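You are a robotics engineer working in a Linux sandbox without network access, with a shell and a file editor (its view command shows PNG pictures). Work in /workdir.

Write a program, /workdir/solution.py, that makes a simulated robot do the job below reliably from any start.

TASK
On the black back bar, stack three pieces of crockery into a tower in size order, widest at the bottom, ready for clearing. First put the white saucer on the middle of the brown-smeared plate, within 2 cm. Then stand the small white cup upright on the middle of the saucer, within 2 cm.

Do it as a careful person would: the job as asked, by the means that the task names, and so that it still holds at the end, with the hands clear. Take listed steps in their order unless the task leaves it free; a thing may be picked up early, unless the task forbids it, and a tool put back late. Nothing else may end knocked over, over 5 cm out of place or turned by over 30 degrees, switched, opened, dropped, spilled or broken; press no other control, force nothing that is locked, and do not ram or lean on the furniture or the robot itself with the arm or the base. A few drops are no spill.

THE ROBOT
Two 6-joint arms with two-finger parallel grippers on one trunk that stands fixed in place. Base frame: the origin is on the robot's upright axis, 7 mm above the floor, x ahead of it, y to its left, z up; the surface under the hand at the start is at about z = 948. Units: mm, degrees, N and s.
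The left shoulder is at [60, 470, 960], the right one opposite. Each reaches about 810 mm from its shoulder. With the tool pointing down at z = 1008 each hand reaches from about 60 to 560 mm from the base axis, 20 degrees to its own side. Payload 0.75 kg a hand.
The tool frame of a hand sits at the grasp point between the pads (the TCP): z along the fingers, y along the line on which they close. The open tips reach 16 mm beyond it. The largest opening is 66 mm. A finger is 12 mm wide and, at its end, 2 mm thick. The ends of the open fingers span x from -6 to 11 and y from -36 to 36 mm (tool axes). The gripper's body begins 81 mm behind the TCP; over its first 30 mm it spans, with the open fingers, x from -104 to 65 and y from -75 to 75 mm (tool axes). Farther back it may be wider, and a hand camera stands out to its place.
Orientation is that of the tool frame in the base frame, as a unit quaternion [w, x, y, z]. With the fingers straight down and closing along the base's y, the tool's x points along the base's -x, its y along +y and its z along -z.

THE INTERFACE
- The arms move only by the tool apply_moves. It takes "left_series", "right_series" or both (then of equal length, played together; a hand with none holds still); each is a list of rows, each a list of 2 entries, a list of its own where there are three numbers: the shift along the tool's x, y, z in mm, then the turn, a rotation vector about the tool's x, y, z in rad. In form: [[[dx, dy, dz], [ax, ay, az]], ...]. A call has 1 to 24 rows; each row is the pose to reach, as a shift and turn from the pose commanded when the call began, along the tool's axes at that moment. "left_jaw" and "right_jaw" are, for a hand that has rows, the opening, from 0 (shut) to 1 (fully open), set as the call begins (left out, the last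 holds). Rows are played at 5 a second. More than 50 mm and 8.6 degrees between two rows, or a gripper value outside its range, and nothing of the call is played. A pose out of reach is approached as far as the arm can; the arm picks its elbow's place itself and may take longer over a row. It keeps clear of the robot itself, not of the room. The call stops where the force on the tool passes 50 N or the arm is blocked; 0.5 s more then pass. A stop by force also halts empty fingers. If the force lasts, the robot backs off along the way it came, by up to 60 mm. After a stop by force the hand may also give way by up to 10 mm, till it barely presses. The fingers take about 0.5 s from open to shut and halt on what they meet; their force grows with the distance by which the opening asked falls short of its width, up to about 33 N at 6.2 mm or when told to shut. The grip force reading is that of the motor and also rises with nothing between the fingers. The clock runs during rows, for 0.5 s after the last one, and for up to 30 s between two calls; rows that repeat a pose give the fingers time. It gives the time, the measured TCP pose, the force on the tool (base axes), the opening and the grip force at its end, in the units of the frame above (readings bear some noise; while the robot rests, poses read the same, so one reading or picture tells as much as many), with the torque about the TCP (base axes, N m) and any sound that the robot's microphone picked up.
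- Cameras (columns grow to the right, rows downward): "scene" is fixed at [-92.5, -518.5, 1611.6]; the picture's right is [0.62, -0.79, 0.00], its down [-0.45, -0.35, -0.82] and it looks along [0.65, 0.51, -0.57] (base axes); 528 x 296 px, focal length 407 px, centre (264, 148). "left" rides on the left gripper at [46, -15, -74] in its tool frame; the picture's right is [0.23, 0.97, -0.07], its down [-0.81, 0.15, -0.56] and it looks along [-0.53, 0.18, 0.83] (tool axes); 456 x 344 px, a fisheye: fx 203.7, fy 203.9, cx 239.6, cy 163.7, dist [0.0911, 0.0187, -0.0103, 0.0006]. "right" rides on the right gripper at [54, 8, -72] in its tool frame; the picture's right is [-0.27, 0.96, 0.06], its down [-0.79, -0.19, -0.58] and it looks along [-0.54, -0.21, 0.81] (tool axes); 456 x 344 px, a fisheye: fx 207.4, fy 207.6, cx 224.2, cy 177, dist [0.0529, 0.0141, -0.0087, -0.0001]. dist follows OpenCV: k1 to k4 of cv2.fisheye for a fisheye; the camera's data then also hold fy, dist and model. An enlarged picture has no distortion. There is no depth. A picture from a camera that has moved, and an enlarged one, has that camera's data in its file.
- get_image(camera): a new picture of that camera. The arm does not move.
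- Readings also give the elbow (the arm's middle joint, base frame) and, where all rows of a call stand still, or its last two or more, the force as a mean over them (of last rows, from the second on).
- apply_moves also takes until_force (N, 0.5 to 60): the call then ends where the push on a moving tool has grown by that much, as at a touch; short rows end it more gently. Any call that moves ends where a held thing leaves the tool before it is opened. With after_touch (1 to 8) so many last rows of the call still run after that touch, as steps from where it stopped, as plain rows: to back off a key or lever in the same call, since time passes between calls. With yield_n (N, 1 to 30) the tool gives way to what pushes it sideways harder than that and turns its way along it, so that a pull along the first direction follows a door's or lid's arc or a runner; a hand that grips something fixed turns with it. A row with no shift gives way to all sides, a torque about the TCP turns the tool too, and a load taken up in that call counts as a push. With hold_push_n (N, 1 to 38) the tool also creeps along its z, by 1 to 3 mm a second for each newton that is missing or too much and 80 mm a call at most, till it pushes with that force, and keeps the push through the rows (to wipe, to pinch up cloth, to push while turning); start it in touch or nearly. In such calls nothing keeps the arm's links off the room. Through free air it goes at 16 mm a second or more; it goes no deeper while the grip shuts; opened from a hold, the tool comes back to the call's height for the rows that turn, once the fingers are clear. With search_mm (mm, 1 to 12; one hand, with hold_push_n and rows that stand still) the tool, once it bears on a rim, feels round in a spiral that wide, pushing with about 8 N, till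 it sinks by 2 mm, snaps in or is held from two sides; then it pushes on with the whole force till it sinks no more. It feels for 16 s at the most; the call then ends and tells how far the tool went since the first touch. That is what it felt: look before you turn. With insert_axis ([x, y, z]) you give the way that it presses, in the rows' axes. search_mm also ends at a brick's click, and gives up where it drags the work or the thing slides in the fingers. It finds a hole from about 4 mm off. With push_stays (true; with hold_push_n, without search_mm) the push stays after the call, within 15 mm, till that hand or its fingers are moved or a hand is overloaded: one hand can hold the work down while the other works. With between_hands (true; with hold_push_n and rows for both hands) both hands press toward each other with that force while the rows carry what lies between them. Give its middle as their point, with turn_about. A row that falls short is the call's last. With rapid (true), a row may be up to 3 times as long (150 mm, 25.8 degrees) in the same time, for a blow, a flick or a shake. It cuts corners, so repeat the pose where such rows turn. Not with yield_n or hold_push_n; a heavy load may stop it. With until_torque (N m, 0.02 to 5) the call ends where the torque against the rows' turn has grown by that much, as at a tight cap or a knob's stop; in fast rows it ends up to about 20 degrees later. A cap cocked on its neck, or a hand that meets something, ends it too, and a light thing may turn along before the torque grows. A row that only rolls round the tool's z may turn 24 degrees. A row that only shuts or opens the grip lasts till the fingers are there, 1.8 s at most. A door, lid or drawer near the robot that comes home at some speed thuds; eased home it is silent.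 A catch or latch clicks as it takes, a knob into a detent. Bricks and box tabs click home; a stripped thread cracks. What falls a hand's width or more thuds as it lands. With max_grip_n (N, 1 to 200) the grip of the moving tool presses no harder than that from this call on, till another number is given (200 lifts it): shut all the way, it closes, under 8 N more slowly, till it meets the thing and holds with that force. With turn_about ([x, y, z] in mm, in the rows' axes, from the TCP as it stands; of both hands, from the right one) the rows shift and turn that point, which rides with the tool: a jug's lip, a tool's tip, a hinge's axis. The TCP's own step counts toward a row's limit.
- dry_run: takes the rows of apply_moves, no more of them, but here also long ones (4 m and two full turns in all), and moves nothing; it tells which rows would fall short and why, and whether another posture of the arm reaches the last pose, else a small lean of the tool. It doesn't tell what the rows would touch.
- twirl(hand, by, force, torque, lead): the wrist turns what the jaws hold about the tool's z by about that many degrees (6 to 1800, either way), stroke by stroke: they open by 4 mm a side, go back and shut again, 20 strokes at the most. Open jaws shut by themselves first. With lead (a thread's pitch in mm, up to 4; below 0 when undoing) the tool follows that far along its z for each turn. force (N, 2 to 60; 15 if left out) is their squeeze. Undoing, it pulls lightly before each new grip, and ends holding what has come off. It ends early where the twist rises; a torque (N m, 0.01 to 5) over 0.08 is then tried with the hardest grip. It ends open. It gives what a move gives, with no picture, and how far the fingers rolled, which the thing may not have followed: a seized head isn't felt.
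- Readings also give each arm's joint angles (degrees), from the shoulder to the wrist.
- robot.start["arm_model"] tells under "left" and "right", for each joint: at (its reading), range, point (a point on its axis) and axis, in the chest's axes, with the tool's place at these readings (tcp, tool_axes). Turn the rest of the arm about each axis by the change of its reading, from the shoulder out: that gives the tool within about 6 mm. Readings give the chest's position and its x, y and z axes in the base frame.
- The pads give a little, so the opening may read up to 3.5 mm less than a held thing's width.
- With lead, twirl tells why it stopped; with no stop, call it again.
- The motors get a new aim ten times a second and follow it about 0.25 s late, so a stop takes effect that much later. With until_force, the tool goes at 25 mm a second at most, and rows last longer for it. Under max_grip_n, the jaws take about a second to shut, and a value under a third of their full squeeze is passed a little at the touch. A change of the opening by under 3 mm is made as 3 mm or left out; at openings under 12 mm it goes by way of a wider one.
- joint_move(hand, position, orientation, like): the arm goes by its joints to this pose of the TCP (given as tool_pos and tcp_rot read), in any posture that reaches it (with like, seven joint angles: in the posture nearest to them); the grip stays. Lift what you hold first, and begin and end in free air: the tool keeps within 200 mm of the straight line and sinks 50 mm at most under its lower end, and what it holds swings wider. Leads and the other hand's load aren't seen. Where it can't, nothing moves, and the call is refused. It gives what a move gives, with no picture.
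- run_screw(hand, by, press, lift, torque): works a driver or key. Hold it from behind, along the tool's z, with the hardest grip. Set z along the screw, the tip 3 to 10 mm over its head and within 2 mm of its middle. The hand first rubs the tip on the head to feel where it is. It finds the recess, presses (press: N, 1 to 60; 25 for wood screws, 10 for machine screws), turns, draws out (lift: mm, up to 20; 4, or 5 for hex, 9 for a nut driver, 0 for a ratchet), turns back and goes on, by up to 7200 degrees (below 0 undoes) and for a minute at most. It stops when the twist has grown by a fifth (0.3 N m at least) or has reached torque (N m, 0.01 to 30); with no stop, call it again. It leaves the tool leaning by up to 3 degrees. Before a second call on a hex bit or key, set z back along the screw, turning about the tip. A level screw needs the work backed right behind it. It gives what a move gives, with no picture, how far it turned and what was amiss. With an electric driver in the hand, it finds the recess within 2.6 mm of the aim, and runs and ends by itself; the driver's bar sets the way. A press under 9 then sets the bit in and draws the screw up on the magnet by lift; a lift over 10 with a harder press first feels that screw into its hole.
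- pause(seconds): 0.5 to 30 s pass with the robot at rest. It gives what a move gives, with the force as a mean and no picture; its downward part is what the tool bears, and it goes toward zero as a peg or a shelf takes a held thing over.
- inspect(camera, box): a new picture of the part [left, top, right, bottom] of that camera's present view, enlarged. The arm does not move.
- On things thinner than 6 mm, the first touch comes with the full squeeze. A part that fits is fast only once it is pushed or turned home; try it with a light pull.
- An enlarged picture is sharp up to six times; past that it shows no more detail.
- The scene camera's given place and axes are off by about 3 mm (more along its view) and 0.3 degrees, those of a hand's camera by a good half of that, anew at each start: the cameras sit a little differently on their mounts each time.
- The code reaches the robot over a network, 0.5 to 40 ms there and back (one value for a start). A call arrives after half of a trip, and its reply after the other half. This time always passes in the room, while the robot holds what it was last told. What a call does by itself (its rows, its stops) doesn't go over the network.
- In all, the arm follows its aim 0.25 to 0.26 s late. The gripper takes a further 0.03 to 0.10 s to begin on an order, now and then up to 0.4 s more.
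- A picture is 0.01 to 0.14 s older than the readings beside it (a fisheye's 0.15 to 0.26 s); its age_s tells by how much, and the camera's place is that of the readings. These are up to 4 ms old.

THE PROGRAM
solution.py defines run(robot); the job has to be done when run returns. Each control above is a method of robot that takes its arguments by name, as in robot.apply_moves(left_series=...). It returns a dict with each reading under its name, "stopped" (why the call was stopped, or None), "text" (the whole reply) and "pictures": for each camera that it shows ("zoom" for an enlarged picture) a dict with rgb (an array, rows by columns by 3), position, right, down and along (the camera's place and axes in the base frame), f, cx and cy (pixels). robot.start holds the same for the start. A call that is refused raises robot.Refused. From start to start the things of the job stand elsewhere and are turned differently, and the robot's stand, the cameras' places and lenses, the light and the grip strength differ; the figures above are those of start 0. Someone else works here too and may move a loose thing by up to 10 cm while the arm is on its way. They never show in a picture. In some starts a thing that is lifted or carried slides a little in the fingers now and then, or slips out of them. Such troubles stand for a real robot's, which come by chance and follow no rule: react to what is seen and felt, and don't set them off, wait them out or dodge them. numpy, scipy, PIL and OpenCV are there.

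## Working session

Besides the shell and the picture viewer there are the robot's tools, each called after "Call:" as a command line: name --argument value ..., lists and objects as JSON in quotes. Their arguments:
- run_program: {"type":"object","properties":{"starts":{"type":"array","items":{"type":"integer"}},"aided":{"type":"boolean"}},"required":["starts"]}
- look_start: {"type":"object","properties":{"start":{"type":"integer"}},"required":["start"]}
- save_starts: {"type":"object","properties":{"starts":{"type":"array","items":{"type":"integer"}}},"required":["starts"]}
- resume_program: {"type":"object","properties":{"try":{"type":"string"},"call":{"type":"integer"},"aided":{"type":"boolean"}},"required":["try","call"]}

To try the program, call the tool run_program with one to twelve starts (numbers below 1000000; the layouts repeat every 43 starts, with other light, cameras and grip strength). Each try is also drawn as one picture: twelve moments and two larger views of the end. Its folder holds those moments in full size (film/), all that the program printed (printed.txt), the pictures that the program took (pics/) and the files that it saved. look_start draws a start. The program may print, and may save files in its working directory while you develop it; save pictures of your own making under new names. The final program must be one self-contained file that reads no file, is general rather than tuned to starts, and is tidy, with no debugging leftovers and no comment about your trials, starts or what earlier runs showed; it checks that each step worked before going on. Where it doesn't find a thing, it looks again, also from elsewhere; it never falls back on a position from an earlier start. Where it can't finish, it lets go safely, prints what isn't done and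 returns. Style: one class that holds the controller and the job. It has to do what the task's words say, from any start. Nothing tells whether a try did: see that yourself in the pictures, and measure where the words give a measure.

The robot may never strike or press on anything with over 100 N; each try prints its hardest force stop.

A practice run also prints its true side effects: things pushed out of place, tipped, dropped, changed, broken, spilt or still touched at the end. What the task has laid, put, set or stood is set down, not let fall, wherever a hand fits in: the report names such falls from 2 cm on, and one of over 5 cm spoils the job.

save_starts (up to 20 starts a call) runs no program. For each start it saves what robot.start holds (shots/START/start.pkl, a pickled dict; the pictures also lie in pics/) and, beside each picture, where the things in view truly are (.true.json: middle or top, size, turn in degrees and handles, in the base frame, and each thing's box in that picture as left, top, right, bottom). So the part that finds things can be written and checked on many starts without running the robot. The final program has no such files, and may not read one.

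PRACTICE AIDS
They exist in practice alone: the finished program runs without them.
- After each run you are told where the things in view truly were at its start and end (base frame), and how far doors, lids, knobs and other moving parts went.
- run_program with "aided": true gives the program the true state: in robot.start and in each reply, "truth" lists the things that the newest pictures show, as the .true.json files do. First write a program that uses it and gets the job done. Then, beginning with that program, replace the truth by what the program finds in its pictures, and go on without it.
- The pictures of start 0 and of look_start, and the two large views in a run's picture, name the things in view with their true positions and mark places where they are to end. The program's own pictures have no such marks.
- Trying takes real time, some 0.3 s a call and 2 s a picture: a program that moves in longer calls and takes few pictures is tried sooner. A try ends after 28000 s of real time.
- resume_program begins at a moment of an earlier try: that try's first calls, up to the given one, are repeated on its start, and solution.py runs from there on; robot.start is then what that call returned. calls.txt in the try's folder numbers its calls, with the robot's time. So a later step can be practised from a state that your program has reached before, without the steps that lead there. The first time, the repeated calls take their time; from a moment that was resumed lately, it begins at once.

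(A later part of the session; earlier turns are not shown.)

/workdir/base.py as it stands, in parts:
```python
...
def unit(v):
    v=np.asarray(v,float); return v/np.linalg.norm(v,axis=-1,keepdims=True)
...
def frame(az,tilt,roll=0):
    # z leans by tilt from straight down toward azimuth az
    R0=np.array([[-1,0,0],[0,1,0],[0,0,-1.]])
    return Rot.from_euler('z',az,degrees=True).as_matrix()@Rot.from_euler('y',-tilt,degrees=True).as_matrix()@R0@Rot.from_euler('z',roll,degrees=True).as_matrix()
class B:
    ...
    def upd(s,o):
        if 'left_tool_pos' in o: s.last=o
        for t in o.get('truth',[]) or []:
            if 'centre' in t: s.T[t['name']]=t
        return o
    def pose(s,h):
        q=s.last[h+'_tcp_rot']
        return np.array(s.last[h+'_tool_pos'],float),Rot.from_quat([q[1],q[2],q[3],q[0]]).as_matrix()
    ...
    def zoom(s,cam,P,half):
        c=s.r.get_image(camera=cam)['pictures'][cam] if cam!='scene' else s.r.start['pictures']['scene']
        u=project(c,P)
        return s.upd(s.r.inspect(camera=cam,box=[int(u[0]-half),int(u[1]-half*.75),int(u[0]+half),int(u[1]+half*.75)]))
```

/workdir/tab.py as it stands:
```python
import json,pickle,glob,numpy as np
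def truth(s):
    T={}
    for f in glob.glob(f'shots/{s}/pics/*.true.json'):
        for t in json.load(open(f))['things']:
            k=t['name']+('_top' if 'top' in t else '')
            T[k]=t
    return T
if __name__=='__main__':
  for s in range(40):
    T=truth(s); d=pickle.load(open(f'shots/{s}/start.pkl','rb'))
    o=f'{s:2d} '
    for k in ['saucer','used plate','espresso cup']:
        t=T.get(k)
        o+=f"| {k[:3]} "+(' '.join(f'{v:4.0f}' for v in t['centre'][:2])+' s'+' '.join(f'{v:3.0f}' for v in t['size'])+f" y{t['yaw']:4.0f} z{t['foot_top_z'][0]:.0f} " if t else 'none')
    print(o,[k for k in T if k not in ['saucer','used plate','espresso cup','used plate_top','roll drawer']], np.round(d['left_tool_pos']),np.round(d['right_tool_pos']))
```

Call:
run_program --starts '[2]' --aided true

```text
start 2: the program crashed; ended at 7 s after 11 calls; force stops 0; side effects: none; picture: runs/003_start2/film.png
truly, at the start (base frame, mm): saucer middle [559.0, 239.0, 869.0], turned 153.0 degrees; used plate top [550.0, -22.0, 870.0], turned 26.0 degrees; espresso cup middle [626.0, -205.0, 888.0], turned 4.0 degrees; used plate middle [550.0, -22.0, 870.0], turned -154.0 degrees; sponge middle [694.0, 282.0, 879.0]
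truly, at the end (base frame, mm): saucer middle [559.0, 239.0, 869.0], turned 153.0 degrees; used plate top [550.0, -22.0, 870.0], turned 26.0 degrees; espresso cup middle [626.0, -205.0, 888.0], turned 4.0 degrees; sponge middle [694.0, 282.0, 879.0]; used plate middle [550.0, -22.0, 870.0], turned -154.0 degrees
 'tilt': 0, 'foot_top_z': [863.0, 877.0]}, {'name': 'sponge', 'centre': [694.0, 282.0, 879.0], 'corners': [[737.0, 311.0, 866.0], [651.0, 311.0, 866.0], [651.0, 253.0, 866.0], [737.0, 253.0, 891.0]], 'top_z': 894.0}]
4.48 times; it has an f, cx and cy of its own {'position': array([ 230.8,  635.5, 1529.4]), 'right': array([-0.8961, -0.4439,  0.    ]), 'down': array([-0.2668,  0.5385, -0.7993]), 'along': array([ 0.3548, -0.7162, -0.601 ]), 'f': 1646.7, 'cx': 510.7, 'cy': -318.4, 'age_s': 0.112, 'rgb': (296, 528, 3)}
mv left [468.3 281.  989. ] err [-1.8 -2.6 -3.6] [ 0.2  1.1 -0.1] F [8.0, -5.4, 3.0] w 65.9 0.1 t 2.0 None
time: 2.0
left_tool_pos: [466.5, 278.4, 985.4]
left_tcp_rot: [0.325, 0.203, 0.921, -0.074]
left_wrist_force: [8.0, -5.4, 3.0]
left_wrist_torque: [0.2, 0.2, -0.02]
left_grip_width: 65.9
left_finger_force: 0.1
left_joint angles: [25.2, -1.9, 0.0, 115.7, 0.0, 27.3, 0.4]
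left_elbow: [105.0, 449.2, 1262.1]
right_tool_pos: [276.8, -85.8, 1063.0]
right_tcp_rot: [-0.003, 0.0, 1.0, -0.007]
right_wrist_force: [-4.3, -8.3, -6.0]
right_wrist_torque: [0.36, -0.11, 0.05]
right_grip_width: 65.9
right_finger_force: 0.1
right_joint angles: [60.6, 17.3, 0.0, 66.2, -0.1, 97.4, 60.6]
right_elbow: [132.0, -342.9, 1229.2]
left joints allow a turn about the tool's z of: [170.0, -170.0]
chest position: [0.1, 0.2, 960.0]
chest axes: [[1.0, 0.0, 0.0], [0.0, 1.0, 0.0], [0.0, 0.0, 1.0]] []
mv left [468.3 281.  919. ] err [3.4 1.6 9. ] [-0.8 -1.4 -0. ] F [1.8, 0.1, 7.6] w 65.9 0.1 t 3.4 None
mv left [477.3 276.8 929. ] err [-2.3  3.  -2.8] [-0.1  0.6  0.1] F [-10.3, 5.1, 2.6] w 26.0 0.1 t 6.6 None
Traceback (most recent call last):
  File "solution.py", line 62, in run
    b.zoom('scene',b.pose(h)[0]+[0,0,40],100)
    ~~~~~~^^^^^^^^^^^^^^^^^^^^^^^^^^^^^^^^^^^
  File "solution.py", line 47, in zoom
    return s.upd(s.r.inspect(camera=cam,box=[int(u[0]-half),int(u[1]-half*.75),int(u[0]+half),int(u[1]+half*.75)]))
                 ~~~~~~~~~~~^^^^^^^^^^^^^^^^^^^^^^^^^^^^^^^^^^^^^^^^^^^^^^^^^^^^^^^^^^^^^^^^^^^^^^^^^^^^^^^^^^^^^^
Refused: 327 is not a number from 0 to 296
```

```bash
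cd /workdir; ls runs/003_start2 runs/003_start2/*/; cat runs/003_start2/calls.txt | cut -c1-200; cat > mont.py <<'E'
import sys,numpy as np
from PIL import Image, ImageDraw
def mont(files,out,cols=3,w=528,label=True):
    ims=[]
    for f in files:
        im=Image.open(f).convert('RGB') if isinstance(f,str) else Image.fromarray(f)
        im=im.resize((w,int(im.height*w/im.width)),Image.LANCZOS)
        if label and isinstance(f,str): ImageDraw.Draw(im).text((3,3),'/'.join(f.split('/')[1::2]),fill=(255,255,0))
        ims.append(im)
    rows=[ims[i:i+cols] for i in range(0,len(ims),cols)]
    H=[max(i.height for i in r) for r in rows]
    M=Image.new('RGB',(w*cols,sum(H)));y=0
    for r,h in zip(rows,H):
        for j,i in enumerate(r): M.paste(i,(j*w,y))
        y+=h
    M.save(out)
if __name__=='__main__':
    mont(sys.argv[3:],'pics/m.png',int(sys.argv[1]),int(sys.argv[2]))
E
python3 mont.py 3 528 runs/003_start2/pics/0*[1-9]_*.png runs/003_start2/pics/010*.png
```

```text
runs/003_start2:
calls.txt
film
film.png
pics
printed.txt
solution.py

runs/003_start2/film/:
00_0s.png
01_0s.png
02_0s.png
03_7s.png
04_7s.png
05_7s.png
06_7s.png
07_7s.png
08_7s.png
09_7s.png
10_7s.png
11_7s.png

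runs/003_start2/pics/:
000_left.json
000_left.png
000_right.json
000_right.png
000_scene.json
000_scene.png
001_zoom.json
001_zoom.png
002_zoom.json
002_zoom.png
003_zoom.json
003_zoom.png
006_left.json
006_left.png
007_zoom.json
007_zoom.png
010_left.json
010_left.png
011_zoom.json
011_zoom.png
1 0.0 s inspect
2 0.1 s inspect
3 0.1 s inspect
4 2.0 s apply_moves
5 3.4 s apply_moves
6 3.4 s get_image
7 3.5 s inspect
8 6.6 s apply_moves
9 6.6 s get_image
10 6.7 s inspect
```

View /workdir/runs/003_start2/film.png

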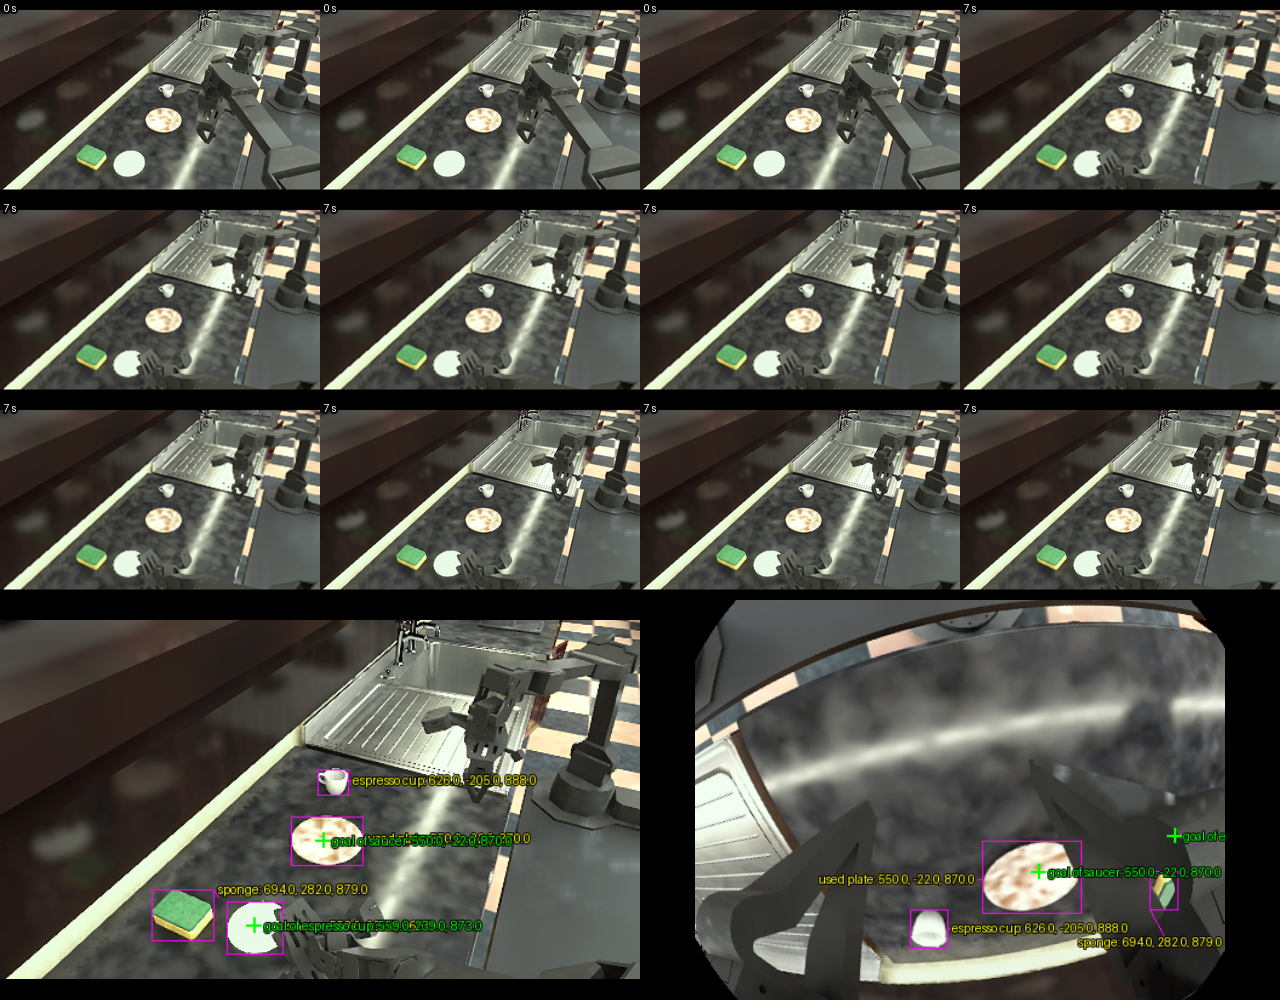

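View /workdir/pics/m.png

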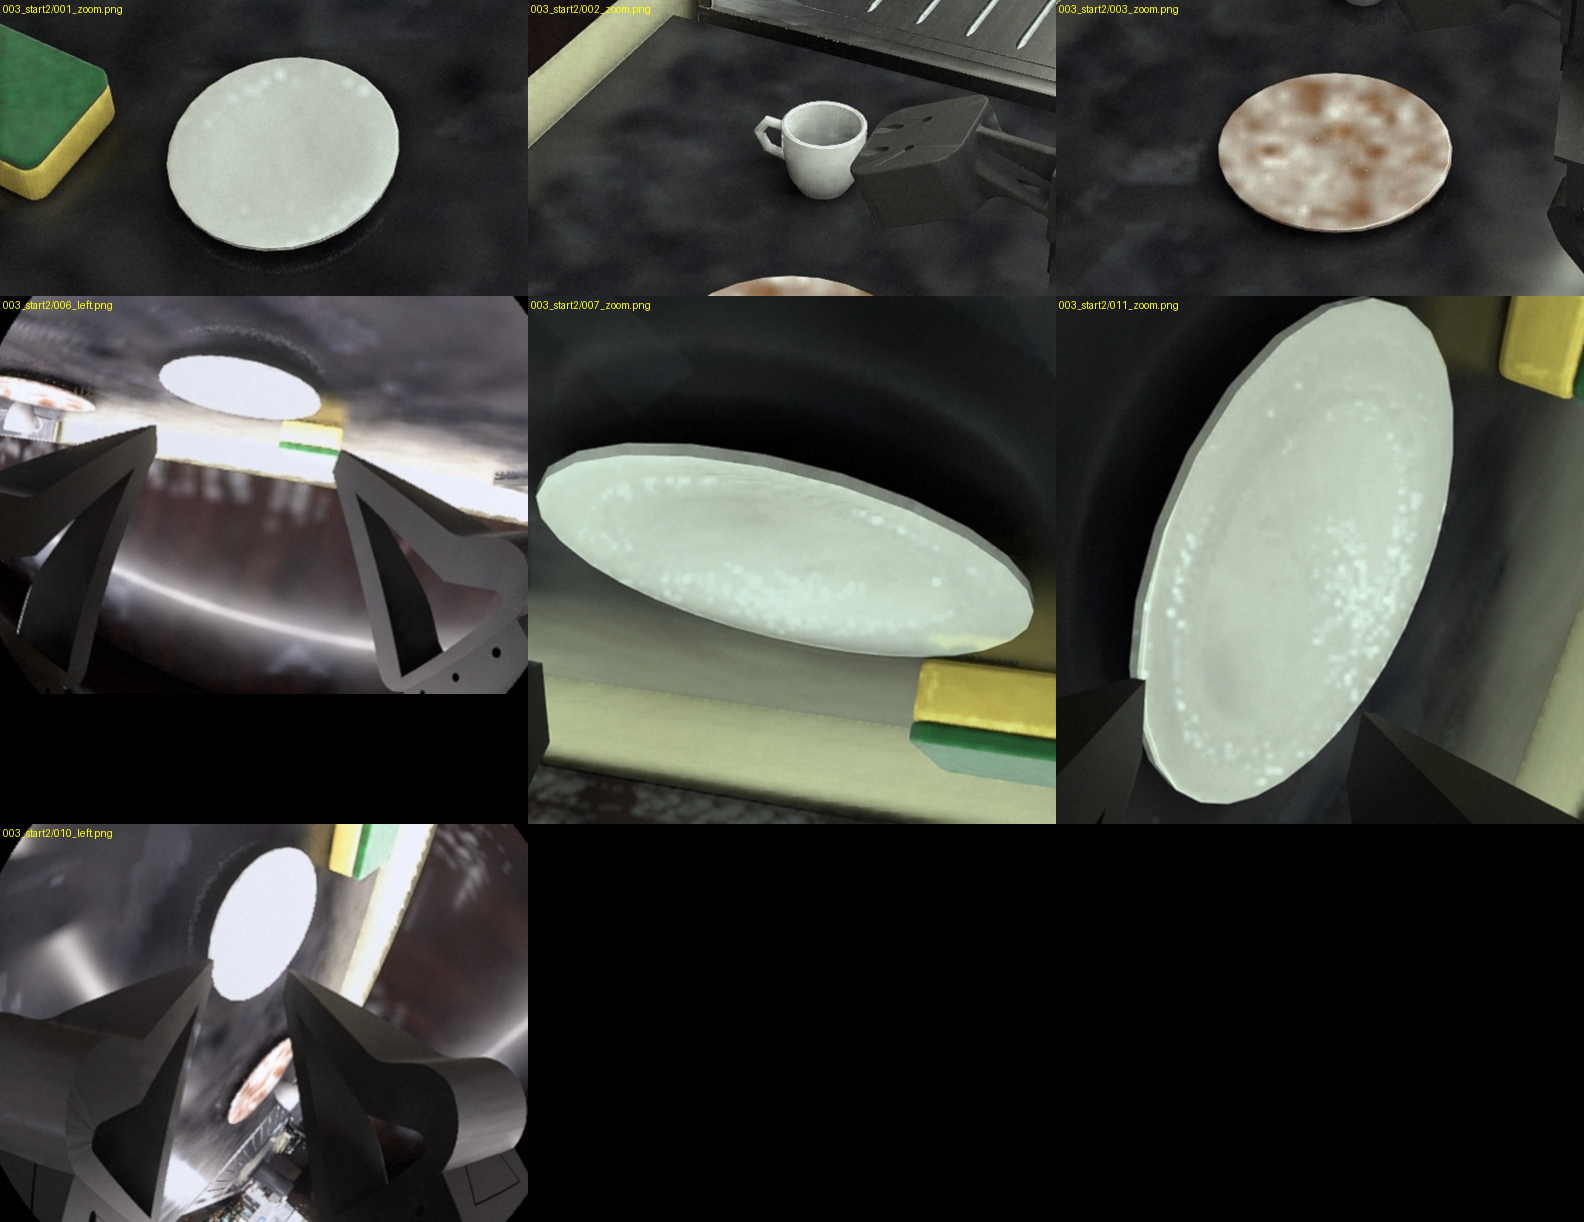

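```bash
cd /workdir; cat runs/003_start2/pics/00[67]*.json; echo; cat > e2.py <<'E'
SH={'left':np.array([60,470,960.]),'right':np.array([60,-470,960.])}
def ik(h,p,tilt,roll):
    d=p-SH[h]; az=np.degrees(np.arctan2(d[1],d[0])); r=np.hypot(d[0],d[1]); t=np.radians(tilt)
    wr,wz=r-199.7*np.sin(t),d[2]+199.7*np.cos(t); D=np.hypot(wr,wz); a,b=305.9,300
    up=np.degrees(np.arctan2(wz,wr)+np.arccos((a*a+D*D-b*b)/(2*a*D)))
    fo=np.degrees(np.arctan2(wz,wr)-np.arccos((b*b+D*D-a*a)/(2*b*D)))
    sg=-1 if h=='left' else 1
    q2=90-11.31-up
    return np.array([sg*az,q2,0,90-fo-q2,0,fo+90-tilt,sg*roll])
class C(B):
    def jm(s,h,p,tilt,roll):
        p=np.array(p,float); d=p-SH[h]; R=frame(np.degrees(np.arctan2(d[1],d[0])),tilt,roll); q=Rot.from_matrix(R).as_quat()
        o=s.upd(s.r.joint_move(hand=h,position=list(p),orientation=[q[3],q[0],q[1],q[2]],like=list(ik(h,p,tilt,roll))))
        if not hasattr(s,'c'): s.c={}
        s.c[h]=np.r_[p,tilt,roll]; s.rep(h,'jm'); return o
    def fr(s,h,c):
        d=c[:3]-SH[h]; return frame(np.degrees(np.arctan2(d[1],d[0])),c[3],c[4])
    def rep(s,h,tag):
        o=s.last;c=s.c[h]; p1,R1=s.pose(h)
        print(tag,np.round(c,1),'e',np.round(p1-c[:3],1),'dq',np.round(np.array(o[h+'_joint angles'])-ik(h,c[:3],c[3],c[4]),2)[[0,1,3,4,5,6]],'q6',o[h+'_joint angles'][5],'F',o[h+'_wrist_force'],'w',o[h+'_grip_width'],o[h+'_finger_force'],'t',o['time'],o['stopped'] or '')
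    def go(s,h,p,tilt=None,roll=None,jaw=None,step=30,hold=0,**kw):
        c0=s.c[h]; c1=np.r_[p,c0[3] if tilt is None else tilt,c0[4] if roll is None else roll]
        R0=s.fr(h,c0); ang=np.degrees(Rot.from_matrix(R0.T@s.fr(h,c1)).magnitude())
        n=int(max(1,np.ceil(np.linalg.norm(c1[:3]-c0[:3])/step),np.ceil(ang/7)))
        rows=[]
        for i in range(1,n+1):
            c=c0+(c1-c0)*i/n
            rows.append([list(R0.T@(c[:3]-c0[:3])),list(Rot.from_matrix(R0.T@s.fr(h,c)).as_rotvec())])
        rows+=[rows[-1]]*hold
        a={h+'_series':rows}
        if jaw is not None: a[h+'_jaw']=jaw
        o=s.upd(s.r.apply_moves(**a,**kw)); s.c[h]=c1; s.rep(h,'go'); return o
    def pic(s,cam):
        o=s.upd(s.r.get_image(camera=cam)); t=s.T['saucer']; print('   saucer',t['centre'],t['tilt'],t['foot_top_z'],t['yaw']); return o
def run(robot):
    np.set_printoptions(suppress=True,linewidth=200)
    b=C(robot); h='left'
    S=np.array(b.T['saucer']['centre']); z=b.T['saucer']['foot_top_z'][0]; S[2]=z; R=b.T['saucer']['size'][0]/2
    d=unit(np.r_[(S-SH[h])[:2],0]); Z=np.array([0,0,1.]); E=S-d*R
    print(robot.dry_run(left_series=[[[0,0,10],[0,0,0]]]))
    print(robot.dry_run(left_series=[[[-700,0,10],[0,0,0]]])['text'])
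    b.jm(h,E-d*40+Z*150,30,0)
    b.go(h,E-d*40+Z*150,hold=5)
    b.go(h,E-d*20+Z*80,45,90); b.pic(h)
    b.go(h,E-d*20+Z*60,55,90); b.go(h,E-d*20+Z*60,55,90,hold=5); b.pic(h)
    for k in (64,68,72,76,80,76,72,68,64): b.go(h,E-d*20+Z*k)
    b.go(h,E-d*30+Z*40,jaw=.3); b.pic(h)
    for k in range(36,0,-4): b.go(h,E-d*30+Z*k)
    b.pic(h); b.zoom('scene',E,44)
    for k in (20,10,5,0,-5,-10): b.go(h,E-d*k+Z*8,step=5); b.pic(h)
    b.zoom('scene',E,44)
    b.go(h,E+d*10+Z*8,jaw=0,hold=4); b.pic(h); b.zoom('scene',E,44)
    b.go(h,E+d*10+Z*70,step=8); b.pic(h); b.zoom('scene',E+Z*30,44)
    o=robot.inspect(camera=h,box=[0,0,456,344]); print(o['text'])
    o=robot.inspect(camera=h,box=[100,0,400,250]); print(o['text'])
E
cat base.py e2.py > solution.py
```

```text
{"position": [391.2, 311.0, 925.5], "right": [0.2519, 0.9611, -0.1132], "down": [-0.0039, 0.118, 0.993], "along": [0.9677, -0.2497, 0.0335], "f": 227.0, "cx": 235.1, "cy": 167.8, "fy": 227.2, "dist": [0.0455, 0.0037, -0.0073, 0.0], "model": "fisheye", "age_s": 0.183}{"position": [391.3, 311.0, 925.5], "right": [0.2511, 0.9613, -0.1132], "down": [-0.0043, 0.118, 0.993], "along": [0.9679, -0.2488, 0.0338], "f": 635.9, "cx": 314.1, "cy": 486.1, "age_s": 0.19}
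```

Call:
run_program --starts '[11]' --aided true

```text
start 11: the program ran to its end; ended at 35 s after 52 calls; force stops 1, the hardest at 50 N; side effects: none; picture: runs/004_start11/film.png
truly, at the start (base frame, mm): saucer middle [501.0, 322.0, 882.0], turned 35.0 degrees; used plate top [414.0, 17.0, 883.0], turned 168.0 degrees; espresso cup middle [585.0, 17.0, 902.0], turned 2.0 degrees; used plate middle [414.0, 17.0, 883.0], turned -12.0 degrees; roll drawer middle [388.0, 173.0, 745.0], slid to 27.0 (shut 0.0, open 342.0); sponge middle [768.0, 362.0, 892.0]
truly, at the end (base frame, mm): saucer middle [501.0, 322.0, 882.0], turned 35.0 degrees; used plate top [414.0, 17.0, 883.0], turned 168.0 degrees; espresso cup middle [585.0, 17.0, 902.0], turned 2.0 degrees; used plate middle [414.0, 17.0, 883.0], turned -12.0 degrees; roll drawer middle [388.0, 173.0, 745.0], slid to 27.0 (shut 0.0, open 342.0); sponge middle [768.0, 362.0, 892.0]; sausage roll middle [709.0, 651.0, 896.0], turned 33.0 degrees; savoury tray middle [663.0, 722.0, 882.0], turned 33.0 degrees
truly, parts that move: roll drawer slides from 0 (shut) to 342 (open) mm: 27 at the start, 27 to 27 on the way, 27 at the end
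 q6 -20.9 F [1.2, -0.2, 7.4] w 20.0 0.1 t 21.3 
go [419.  349.5 892.   55.   90. ] e [ 0.5 -0.2  0.8] dq [ 0.15 -0.2  -0.43  0.7   0.83 -0.9 ] q6 -22.1 F [-1.4, 0.4, 13.2] w 20.0 0.1 t 22.1 
go [419.  349.5 888.   55.   90. ] e [ 1.2 -0.2  6.2] dq [ 0.15 -1.05 -0.29  1.1   0.74 -1.3 ] q6 -23.3 F [-8.3, 5.8, 27.8] w 20.0 0.0 t 22.8 
go [419.  349.5 884.   55.   90. ] e [ 2.4 -0.4 11.6] dq [ 0.15 -1.81 -0.34  1.1   0.85 -1.3 ] q6 -24.3 F [-15.4, 5.3, 36.6] w 20.0 0.2 t 23.6 
go [419.  349.5 880.   55.   90. ] e [ 2.7 -1.2 16.7] dq [ 0.25 -2.78 -0.18  0.8   0.86 -1.2 ] q6 -25.4 F [2.1, -0.3, -1.4] w 20.0 0.1 t 24.6 stopped in row 1 (left hand): the force on the tool passed its limit at 50 N (the readings are from after the stop); the commanded pose is now the measured one
   saucer [501.0, 322.0, 882.0] 0 [876.0, 888.0] 35.0
go [428.5 346.3 884.   55.   90. ] e [-0.2 -0.3 17.1] dq [ 0.25 -3.08  0.36  0.9   0.72 -1.6 ] q6 -23.8 F [-9.2, 1.1, -0.4] w 20.0 0.2 t 25.8 
   saucer [501.0, 322.0, 882.0] 0 [876.0, 888.0] 35.0
go [438.  343.2 884.   55.   90. ] e [ 0.5 -0.5 20. ] dq [ 0.25 -3.23  0.18  1.1   0.65 -1.6 ] q6 -23.2 F [-10.2, 4.5, 2.2] w 20.0 0.1 t 26.8 
   saucer [501.0, 322.0, 882.0] 0 [876.0, 888.0] 35.0
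go [442.7 341.6 884.   55.   90. ] e [ 0.4 -0.8 19.7] dq [ 0.25 -3.3   0.2   1.    0.7  -1.6 ] q6 -22.8 F [-10.3, 2.1, 3.6] w 20.0 0.1 t 27.8 
   saucer [501.0, 322.0, 882.0] 0 [876.0, 888.0] 35.0
go [447.4 340.  884.   55.   90. ] e [-0.  -0.4 20.3] dq [ 0.25 -3.36  0.32  1.    0.74 -1.6 ] q6 -22.4 F [-9.8, 2.6, 2.6] w 20.0 0.0 t 28.6 
   saucer [501.0, 322.0, 882.0] 0 [876.0, 888.0] 35.0
go [452.2 338.4 884.   55.   90. ] e [-0.2 -0.5 20.6] dq [ 0.25 -3.42  0.25  1.    0.77 -1.6 ] q6 -22.0 F [-10.3, 2.9, 2.9] w 20.0 0.0 t 29.4 
   saucer [501.0, 322.0, 882.0] 0 [876.0, 888.0] 35.0
go [456.9 336.8 884.   55.   90. ] e [-0.1  0.  19.8] dq [ 0.25 -3.28  0.38  1.3   0.6  -1.8 ] q6 -21.8 F [-10.4, 4.5, 2.6] w 20.0 0.0 t 30.3 
   saucer [501.0, 322.0, 882.0] 0 [876.0, 888.0] 35.0
go [456.9 336.8 884.   55.   90. ] e [ 0.4  0.3 19.9] dq [ 0.25 -3.28  0.18  1.6   0.8  -2.1 ] q6 -21.6 F [-9.4, 4.0, 2.0] w 0.0 26.0 t 32.2 
   saucer [501.0, 322.0, 882.0] 0 [876.0, 888.0] 35.0
go [456.9 336.8 946.   55.   90. ] e [-1.9 -0.7  6.5] dq [ 0.45 -1.18  0.09  4.6   0.59 -5.  ] q6 -7.1 F [2.4, -0.7, -11.2] w 0.0 25.9 t 34.4 
   saucer [501.0, 322.0, 882.0] 0 [876.0, 888.0] 35.0
0.47 times; it has an f, cx and cy of its own
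1.07 times; it has an f, cx and cy of its own
```

```bash
cd /workdir; head -32 runs/004_start11/printed.txt | grep -v "^   saucer" | cut -c1-420; ls runs/004_start11/pics/*.png | xargs -n1 basename | tr '\n' ' '; ls runs/004_start11/film; P=runs/004_start11/pics; python3 mont.py 3 528 $(ls $P/*left.png | sed -n '3p;5p;11p') $(ls $P/*zoom.png| sed -n '1p;4p;5p')
```

```text
{'stopped': None, 'text': 'every row is in reach', 'every row is in reach': '', 'truth': [{'name': 'saucer', 'centre': [501.0, 322.0, 882.0], 'size': [113.0, 113.0, 12.0], 'yaw': 35.0, 'tilt': 0, 'foot_top_z': [876.0, 888.0]}, {'name': 'used plate', 'top': [414.0, 17.0, 883.0], 'size': [58.0, 58.0], 'yaw': 168.0}, {'name': 'espresso cup', 'centre': [585.0, 17.0, 902.0], 'size': [79.0, 58.0, 51.0], 'yaw': 2.0, 'tilt':
left hand would fall short: row 1 (row 1: the arm is stretched; short by 557.0 mm and 0.0 degrees; no clear posture reaches the last pose from here)
jm [ 409.5  352.7 1026.    30.     0. ] e [  0.6  -0.8 -11. ] dq [ 0.15  1.78 -0.19 -0.1   0.51  0.3 ] q6 47.8 F [13.4, -4.0, 2.7] w 66.0 0.1 t 1.8 
go [ 409.5  352.7 1026.    30.     0. ] e [  0.5  -0.8 -10.8] dq [ 0.15  1.68 -0.09 -0.1   0.41  0.2 ] q6 47.7 F [13.8, -5.8, 2.8] w 66.0 0.2 t 3.5 
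go [428.5 346.3 956.   45.   90. ] e [-1.1 -0.2 -0.3] dq [ 0.15  0.03 -0.14 -0.8   0.42  1.4 ] q6 11.2 F [0.1, 0.1, 7.5] w 66.0 0.0 t 6.6 
go [428.5 346.3 936.   55.   90. ] e [-1.   0.9 -0.1] dq [-0.05 -0.15 -0.11 -0.3   0.77  0.1 ] q6 -10.0 F [1.1, -0.1, 7.5] w 66.0 0.0 t 7.6 
go [428.5 346.3 936.   55.   90. ] e [-1.2  1.2 -0.6] dq [-0.05 -0.15  0.09  0.7   0.37 -0.6 ] q6 -10.4 F [0.7, 0.8, 8.3] w 66.0 0.1 t 9.4 
go [428.5 346.3 940.   55.   90. ] e [-2.9  1.5 -7.1] dq [-0.05  0.57  0.4   0.8   0.13 -0.8 ] q6 -9.6 F [-0.4, 1.5, -3.3] w 66.0 0.0 t 10.2 
go [428.5 346.3 944.   55.   90. ] e [ -4.9   1.8 -13.8] dq [-0.05  1.38  0.63  0.7   0.1  -0.8 ] q6 -8.6 F [0.1, 0.2, -11.1] w 66.0 0.1 t 10.9 
go [428.5 346.3 948.   55.   90. ] e [ -4.5   1.6 -15.4] dq [-0.05  1.67  0.66 -0.3   0.07  0.1 ] q6 -7.6 F [2.4, -0.9, -12.0] w 66.0 0.0 t 11.8 
go [428.5 346.3 952.   55.   90. ] e [ -4.2   1.3 -15.3] dq [-0.05  1.64  0.51 -0.2   0.15  0.1 ] q6 -6.5 F [2.5, 0.3, -11.8] w 66.0 0.0 t 12.6 
go [428.5 346.3 956.   55.   90. ] e [ -3.6   0.9 -15.6] dq [ 0.05  1.8   0.48 -0.1   0.03 -0.1 ] q6 -5.6 F [2.0, 0.2, -10.9] w 66.0 0.1 t 13.3 
go [428.5 346.3 952.   55.   90. ] e [-2.1  0.9 -9.6] dq [-0.05  1.04  0.11 -1.    0.55  0.6 ] q6 -6.1 F [5.3, -3.1, -1.0] w 66.0 0.0 t 14.1 
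go [428.5 346.3 948.   55.   90. ] e [-1.   1.  -3.8] dq [-0.15  0.37 -0.04 -0.2   0.57  0.  ] q6 -7.1 F [3.7, -1.6, 4.3] w 66.0 0.0 t 14.8 
go [428.5 346.3 944.   55.   90. ] e [-0.7  0.9 -0.1] dq [-0.15 -0.12 -0.17 -0.3   0.6   0.  ] q6 -8.1 F [0.7, -1.0, 8.0] w 66.0 0.0 t 15.6 
go [428.5 346.3 940.   55.   90. ] e [-0.3  0.8  0.3] dq [-0.05 -0.13 -0.2   0.7   0.63 -0.8 ] q6 -9.1 F [-0.2, 0.2, 8.9] w 66.0 0.0 t 16.3 
go [419.  349.5 916.   55.   90. ] e [-0.6  0.5  0.6] dq [ 0.05 -0.35 -0.15  0.4   1.   -0.7 ] q6 -15.3 F [-0.4, -1.5, 7.9] w 20.0 0.2 t 17.6 
go [419.  349.5 912.   55.   90. ] e [-0.1  0.6  0.5] dq [-0.05 -0.2  -0.3   0.2   0.9  -0.5 ] q6 -16.5 F [-0.4, -2.3, 9.0] w 20.0 0.1 t 18.4 
go [419.  349.5 908.   55.   90. ] e [ 0.3  0.9 -0.2] dq [-0.05 -0.07 -0.33  0.5   0.8  -0.6 ] q6 -17.7 F [0.8, 0.4, 8.1] w 20.0 0.0 t 19.1 
go [419.  349.5 904.   55.   90. ] e [-0.4  0.9  0. ] dq [ 0.05 -0.15 -0.25  0.8   0.9  -0.8 ] q6 -18.7 F [1.9, 1.8, 8.9] w 20.0 0.0 t 19.8 
go [419.  349.5 900.   55.   90. ] e [-0.4  0.6 -0.4] dq [ 0.05 -0.05 -0.16  0.9   0.71 -0.9 ] q6 -20.0 F [0.6, 1.2, 8.4] w 20.0 0.0 t 20.6 
go [419.  349.5 896.   55.   90. ] e [0.  0.4 0.3] dq [ 0.15 -0.17 -0.35  0.9   0.92 -0.9 ] q6 -20.9 F [1.2, -0.2, 7.4] w 20.0 0.1 t 21.3 
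go [419.  349.5 892.   55.   90. ] e [ 0.5 -0.2  0.8] dq [ 0.15 -0.2  -0.43  0.7   0.83 -0.9 ] q6 -22.1 F [-1.4, 0.4, 13.2] w 20.0 0.1 t 22.1 
go [419.  349.5 888.   55.   90. ] e [ 1.2 -0.2  6.2] dq [ 0.15 -1.05 -0.29  1.1   0.74 -1.3 ] q6 -23.3 F [-8.3, 5.8, 27.8] w 20.0 0.0 t 22.8 
go [419.  349.5 884.   55.   90. ] e [ 2.4 -0.4 11.6] dq [ 0.15 -1.81 -0.34  1.1   0.85 -1.3 ] q6 -24.3 F [-15.4, 5.3, 36.6] w 20.0 0.2 t 23.6 
go [419.  349.5 880.   55.   90. ] e [ 2.7 -1.2 16.7] dq [ 0.25 -2.78 -0.18  0.8   0.86 -1.2 ] q6 -25.4 F [2.1, -0.3, -1.4] w 20.0 0.1 t 24.6 stopped in row 1 (left hand): the force on the tool passed its limit at 50 N (the readings are from after the stop); the commanded pose is now the measured one
go [428.5 346.3 884.   55.   90. ] e [-0.2 -0.3 17.1] dq [ 0.25 -3.08  0.36  0.9   0.72 -1.6 ] q6 -23.8 F [-9.2, 1.1, -0.4] w 20.0 0.2 t 25.8 
000_left.png 000_right.png 000_scene.png 007_left.png 010_left.png 023_left.png 034_left.png 035_zoom.png 037_left.png 039_left.png 041_left.png 044_left.png 046_left.png 048_left.png 049_zoom.png 051_left.png 052_zoom.png 055_left.png 056_zoom.png 057_zoom.png 058_zoom.png 00_0s.png
01_7s.png
02_7s.png
03_12s.png
04_18s.png
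05_18s.png
06_23s.png
07_23s.png
08_29s.png
09_34s.png
10_34s.png
11_35s.png
```

View /workdir/pics/m.png

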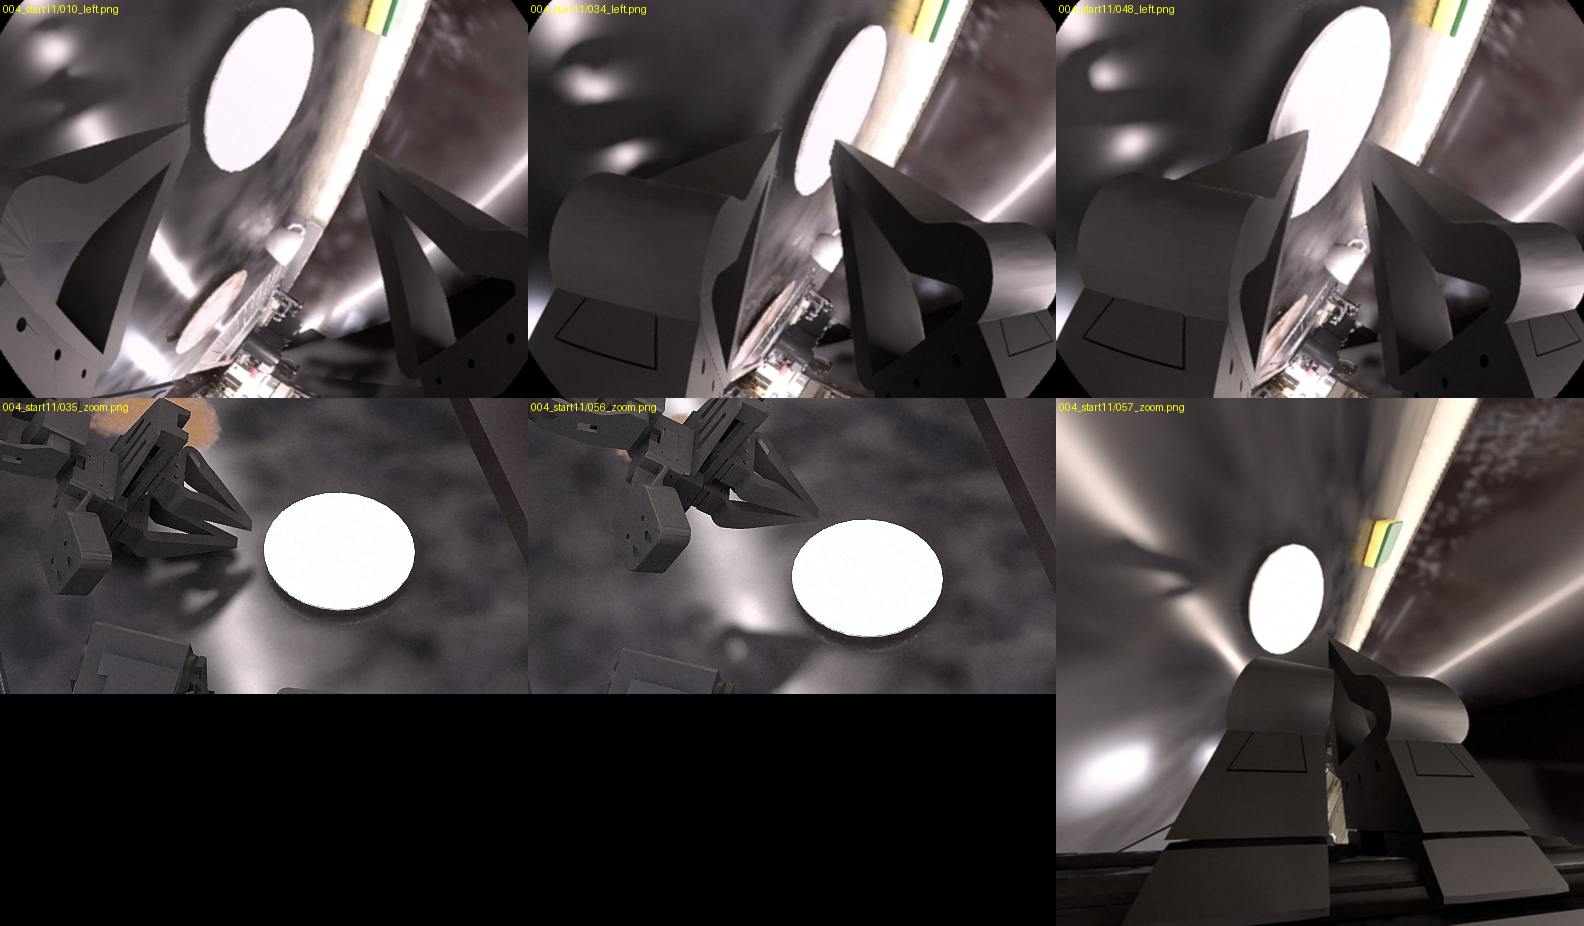

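```bash
cd /workdir; python3 -c "
from tab import *
A=[]
for s in range(40):
    T=truth(s)
    if 'used plate' not in T: continue
    d=pickle.load(open(f'shots/{s}/start.pkl','rb'))
    A.append([T['saucer']['foot_top_z'][0]+7,T['saucer']['size'][0],T['saucer']['size'][2],T['used plate']['size'][0],T['used plate']['size'][2],*T['espresso cup']['size'],T['used plate_top']['top'][2]-T['saucer']['foot_top_z'][0],T['used plate_top']['size'][0]])
A=np.array(A); k=A[:,3]/170
print((A/k[:,None]).mean(0).round(2),(A/k[:,None]).std(0).round(2))
from scipy.spatial.transform import Rotation as Rot
np.set_printoptions(suppress=True,linewidth=200)
for s in range(0,40,2):
    d=pickle.load(open(f'shots/{s}/start.pkl','rb')); o=[]
    for h in ('left','right'):
        q=d[h+'_tcp_rot'];R=Rot.from_quat([*q[1:],q[0]]).as_matrix();c=d['pictures'][h]
        o+=[np.round(R.T@(c['position']-d[h+'_tool_pos'])),np.round(R.T@c['along'],2),round(c['f']),c['rgb'].shape[:2]]
    c=d['pictures']['scene']; print(s,*o,c['position'].round(),round(c['f']),c['rgb'].shape[:2],c.get('model'),d['chest position'], d['arm_model']['left']['point'][1])
"
python3 -c "
import pickle,numpy as np
from mont import mont
mont([pickle.load(open(f'shots/{s}/start.pkl','rb'))['pictures'][h]['rgb'] for s in (3,7,12,13,21,28) for h in ('left','right')],'pics/m.png',4,380)
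"
```

```text
[938.46 120.31  12.32 170.    14.45  83.88  62.18  53.84   7.04  62.18] [5.23 0.39 0.34 0.   0.33 0.32 0.34 0.32 0.48 0.34]
0 [ 46. -14. -73.] [-0.53  0.18  0.83] 204 (344, 456) [ 54.   8. -72.] [-0.54 -0.21  0.81] 207 (344, 456) [ -92. -518. 1612.] 407 (296, 528) None [0.0, 0.3, 960.0] [60.0, 470.0, 0.0]
2 [ 49.  -8. -69.] [-0.57  0.18  0.8 ] 227 (344, 456) [ 55.  13. -73.] [-0.53 -0.09  0.84] 228 (344, 456) [ 231.  636. 1529.] 367 (296, 528) None [0.1, 0.2, 960.0] [60.0, 470.0, 0.0]
4 [ 50. -10. -73.] [-0.59  0.11  0.8 ] 232 (344, 456) [ 46.   8. -72.] [-0.58 -0.21  0.79] 228 (344, 456) [ 378.  806. 1532.] 342 (296, 528) None [0.1, -0.1, 960.0] [60.0, 470.0, 0.0]
6 [ 48. -17. -73.] [-0.61  0.12  0.78] 209 (344, 456) [ 54.   9. -73.] [-0.61 -0.15  0.78] 240 (344, 456) [-730.  927. 1800.] 407 (296, 528) None [0.1, -0.0, 960.2] [60.0, 470.0, 0.0]
8 [ 47.  -6. -71.] [-0.54  0.15  0.83] 227 (344, 456) [ 50.   8. -70.] [-0.63 -0.21  0.75] 220 (344, 456) [ -55. -477. 1889.] 407 (296, 528) None [-0.1, -0.2, 960.0] [60.0, 470.0, 0.0]
10 [ 54. -10. -71.] [-0.54  0.14  0.83] 223 (344, 456) [ 50.   9. -72.] [-0.57 -0.13  0.81] 214 (344, 456) [  265. -1052.  1682.] 407 (296, 528) None [-0.0, -0.0, 960.1] [60.0, 470.0, 0.0]
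12 [ 49.  -8. -70.] [-0.63  0.21  0.75] 218 (344, 456) [ 51.  17. -72.] [-0.53 -0.2   0.83] 220 (344, 456) [ 374. -587. 1511.] 407 (296, 528) None [0.1, -0.0, 960.0] [60.0, 470.0, 0.0]
14 [ 47. -17. -69.] [-0.65  0.11  0.75] 230 (344, 456) [ 49.   8. -70.] [-0.52 -0.21  0.83] 227 (344, 456) [ 397.  793. 1899.] 262 (296, 528) None [-0.1, 0.1, 960.1] [60.0, 470.0, 0.0]
16 [ 51. -13. -74.] [-0.62  0.16  0.77] 236 (344, 456) [ 47.  17. -70.] [-0.52 -0.14  0.84] 216 (344, 456) [ 112. -393. 1839.] 401 (296, 528) None [-0.1, 0.1, 960.0] [60.0, 470.0, 0.0]
18 [ 47. -14. -70.] [-0.54  0.2   0.82] 234 (344, 456) [ 52.  13. -75.] [-0.62 -0.19  0.76] 208 (344, 456) [-473.  703. 2108.] 407 (296, 528) None [0.1, -0.1, 960.1] [60.0, 470.0, 0.0]
20 [ 48. -14. -68.] [-0.54  0.17  0.82] 215 (344, 456) [ 50.  10. -73.] [-0.52 -0.11  0.84] 229 (344, 456) [ 392. 1009. 1701.] 407 (296, 528) None [0.0, 0.0, 959.9] [60.0, 470.0, 0.0]
22 [ 55. -18. -73.] [-0.52  0.18  0.84] 217 (344, 456) [ 47.   7. -71.] [-0.52 -0.14  0.84] 224 (344, 456) [ 527.  567. 1821.] 296 (296, 528) None [0.2, 0.1, 959.9] [60.0, 470.0, 0.0]
24 [ 49. -11. -72.] [-0.53  0.19  0.83] 234 (344, 456) [ 48.   6. -70.] [-0.5  -0.16  0.85] 238 (344, 456) [ 296. -407. 1691.] 308 (296, 528) None [-0.1, 0.2, 960.0] [60.0, 470.0, 0.0]
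26 [ 47. -14. -68.] [-0.59  0.09  0.81] 225 (344, 456) [ 49.  17. -71.] [-0.58 -0.12  0.8 ] 231 (344, 456) [ 346. -636. 1746.] 318 (296, 528) None [0.0, 0.1, 960.0] [60.0, 470.0, 0.0]
28 [ 47.  -7. -72.] [-0.56  0.18  0.81] 233 (344, 456) [ 53.  11. -74.] [-0.54 -0.12  0.83] 223 (344, 456) [-177.  383. 2183.] 407 (296, 528) None [-0.0, -0.1, 960.1] [60.0, 470.0, 0.0]
30 [ 54. -11. -73.] [-0.6   0.16  0.79] 222 (344, 456) [ 48.   8. -71.] [-0.63 -0.17  0.76] 216 (344, 456) [ 272.  479. 1538.] 360 (296, 528) None [-0.1, 0.0, 960.0] [60.0, 470.0, 0.0]
32 [ 47. -13. -71.] [-0.56  0.08  0.82] 222 (344, 456) [ 46.  13. -73.] [-0.65 -0.1   0.75] 213 (344, 456) [ 329. -572. 1607.] 324 (296, 528) None [0.1, -0.1, 960.0] [60.0, 470.0, 0.0]
34 [ 46. -12. -71.] [-0.58  0.18  0.79] 217 (344, 456) [ 53.  10. -71.] [-0.6  -0.1   0.79] 230 (344, 456) [  42. -208. 1778.] 407 (296, 528) None [-0.1, 0.1, 960.1] [60.0, 470.0, 0.0]
36 [ 48. -14. -73.] [-0.54  0.14  0.83] 210 (344, 456) [ 46.  15. -71.] [-0.64 -0.14  0.76] 230 (344, 456) [ 241. -580. 1795.] 407 (296, 528) None [-0.0, 0.2, 960.0] [60.0, 470.0, 0.0]
38 [ 54. -13. -74.] [-0.61  0.1   0.79] 227 (344, 456) [ 52.  17. -70.] [-0.62 -0.2   0.75] 209 (344, 456) [-130.  856. 1650.] 352 (296, 528) None [0.1, 0.0, 959.9] [60.0, 470.0, 0.0]
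```

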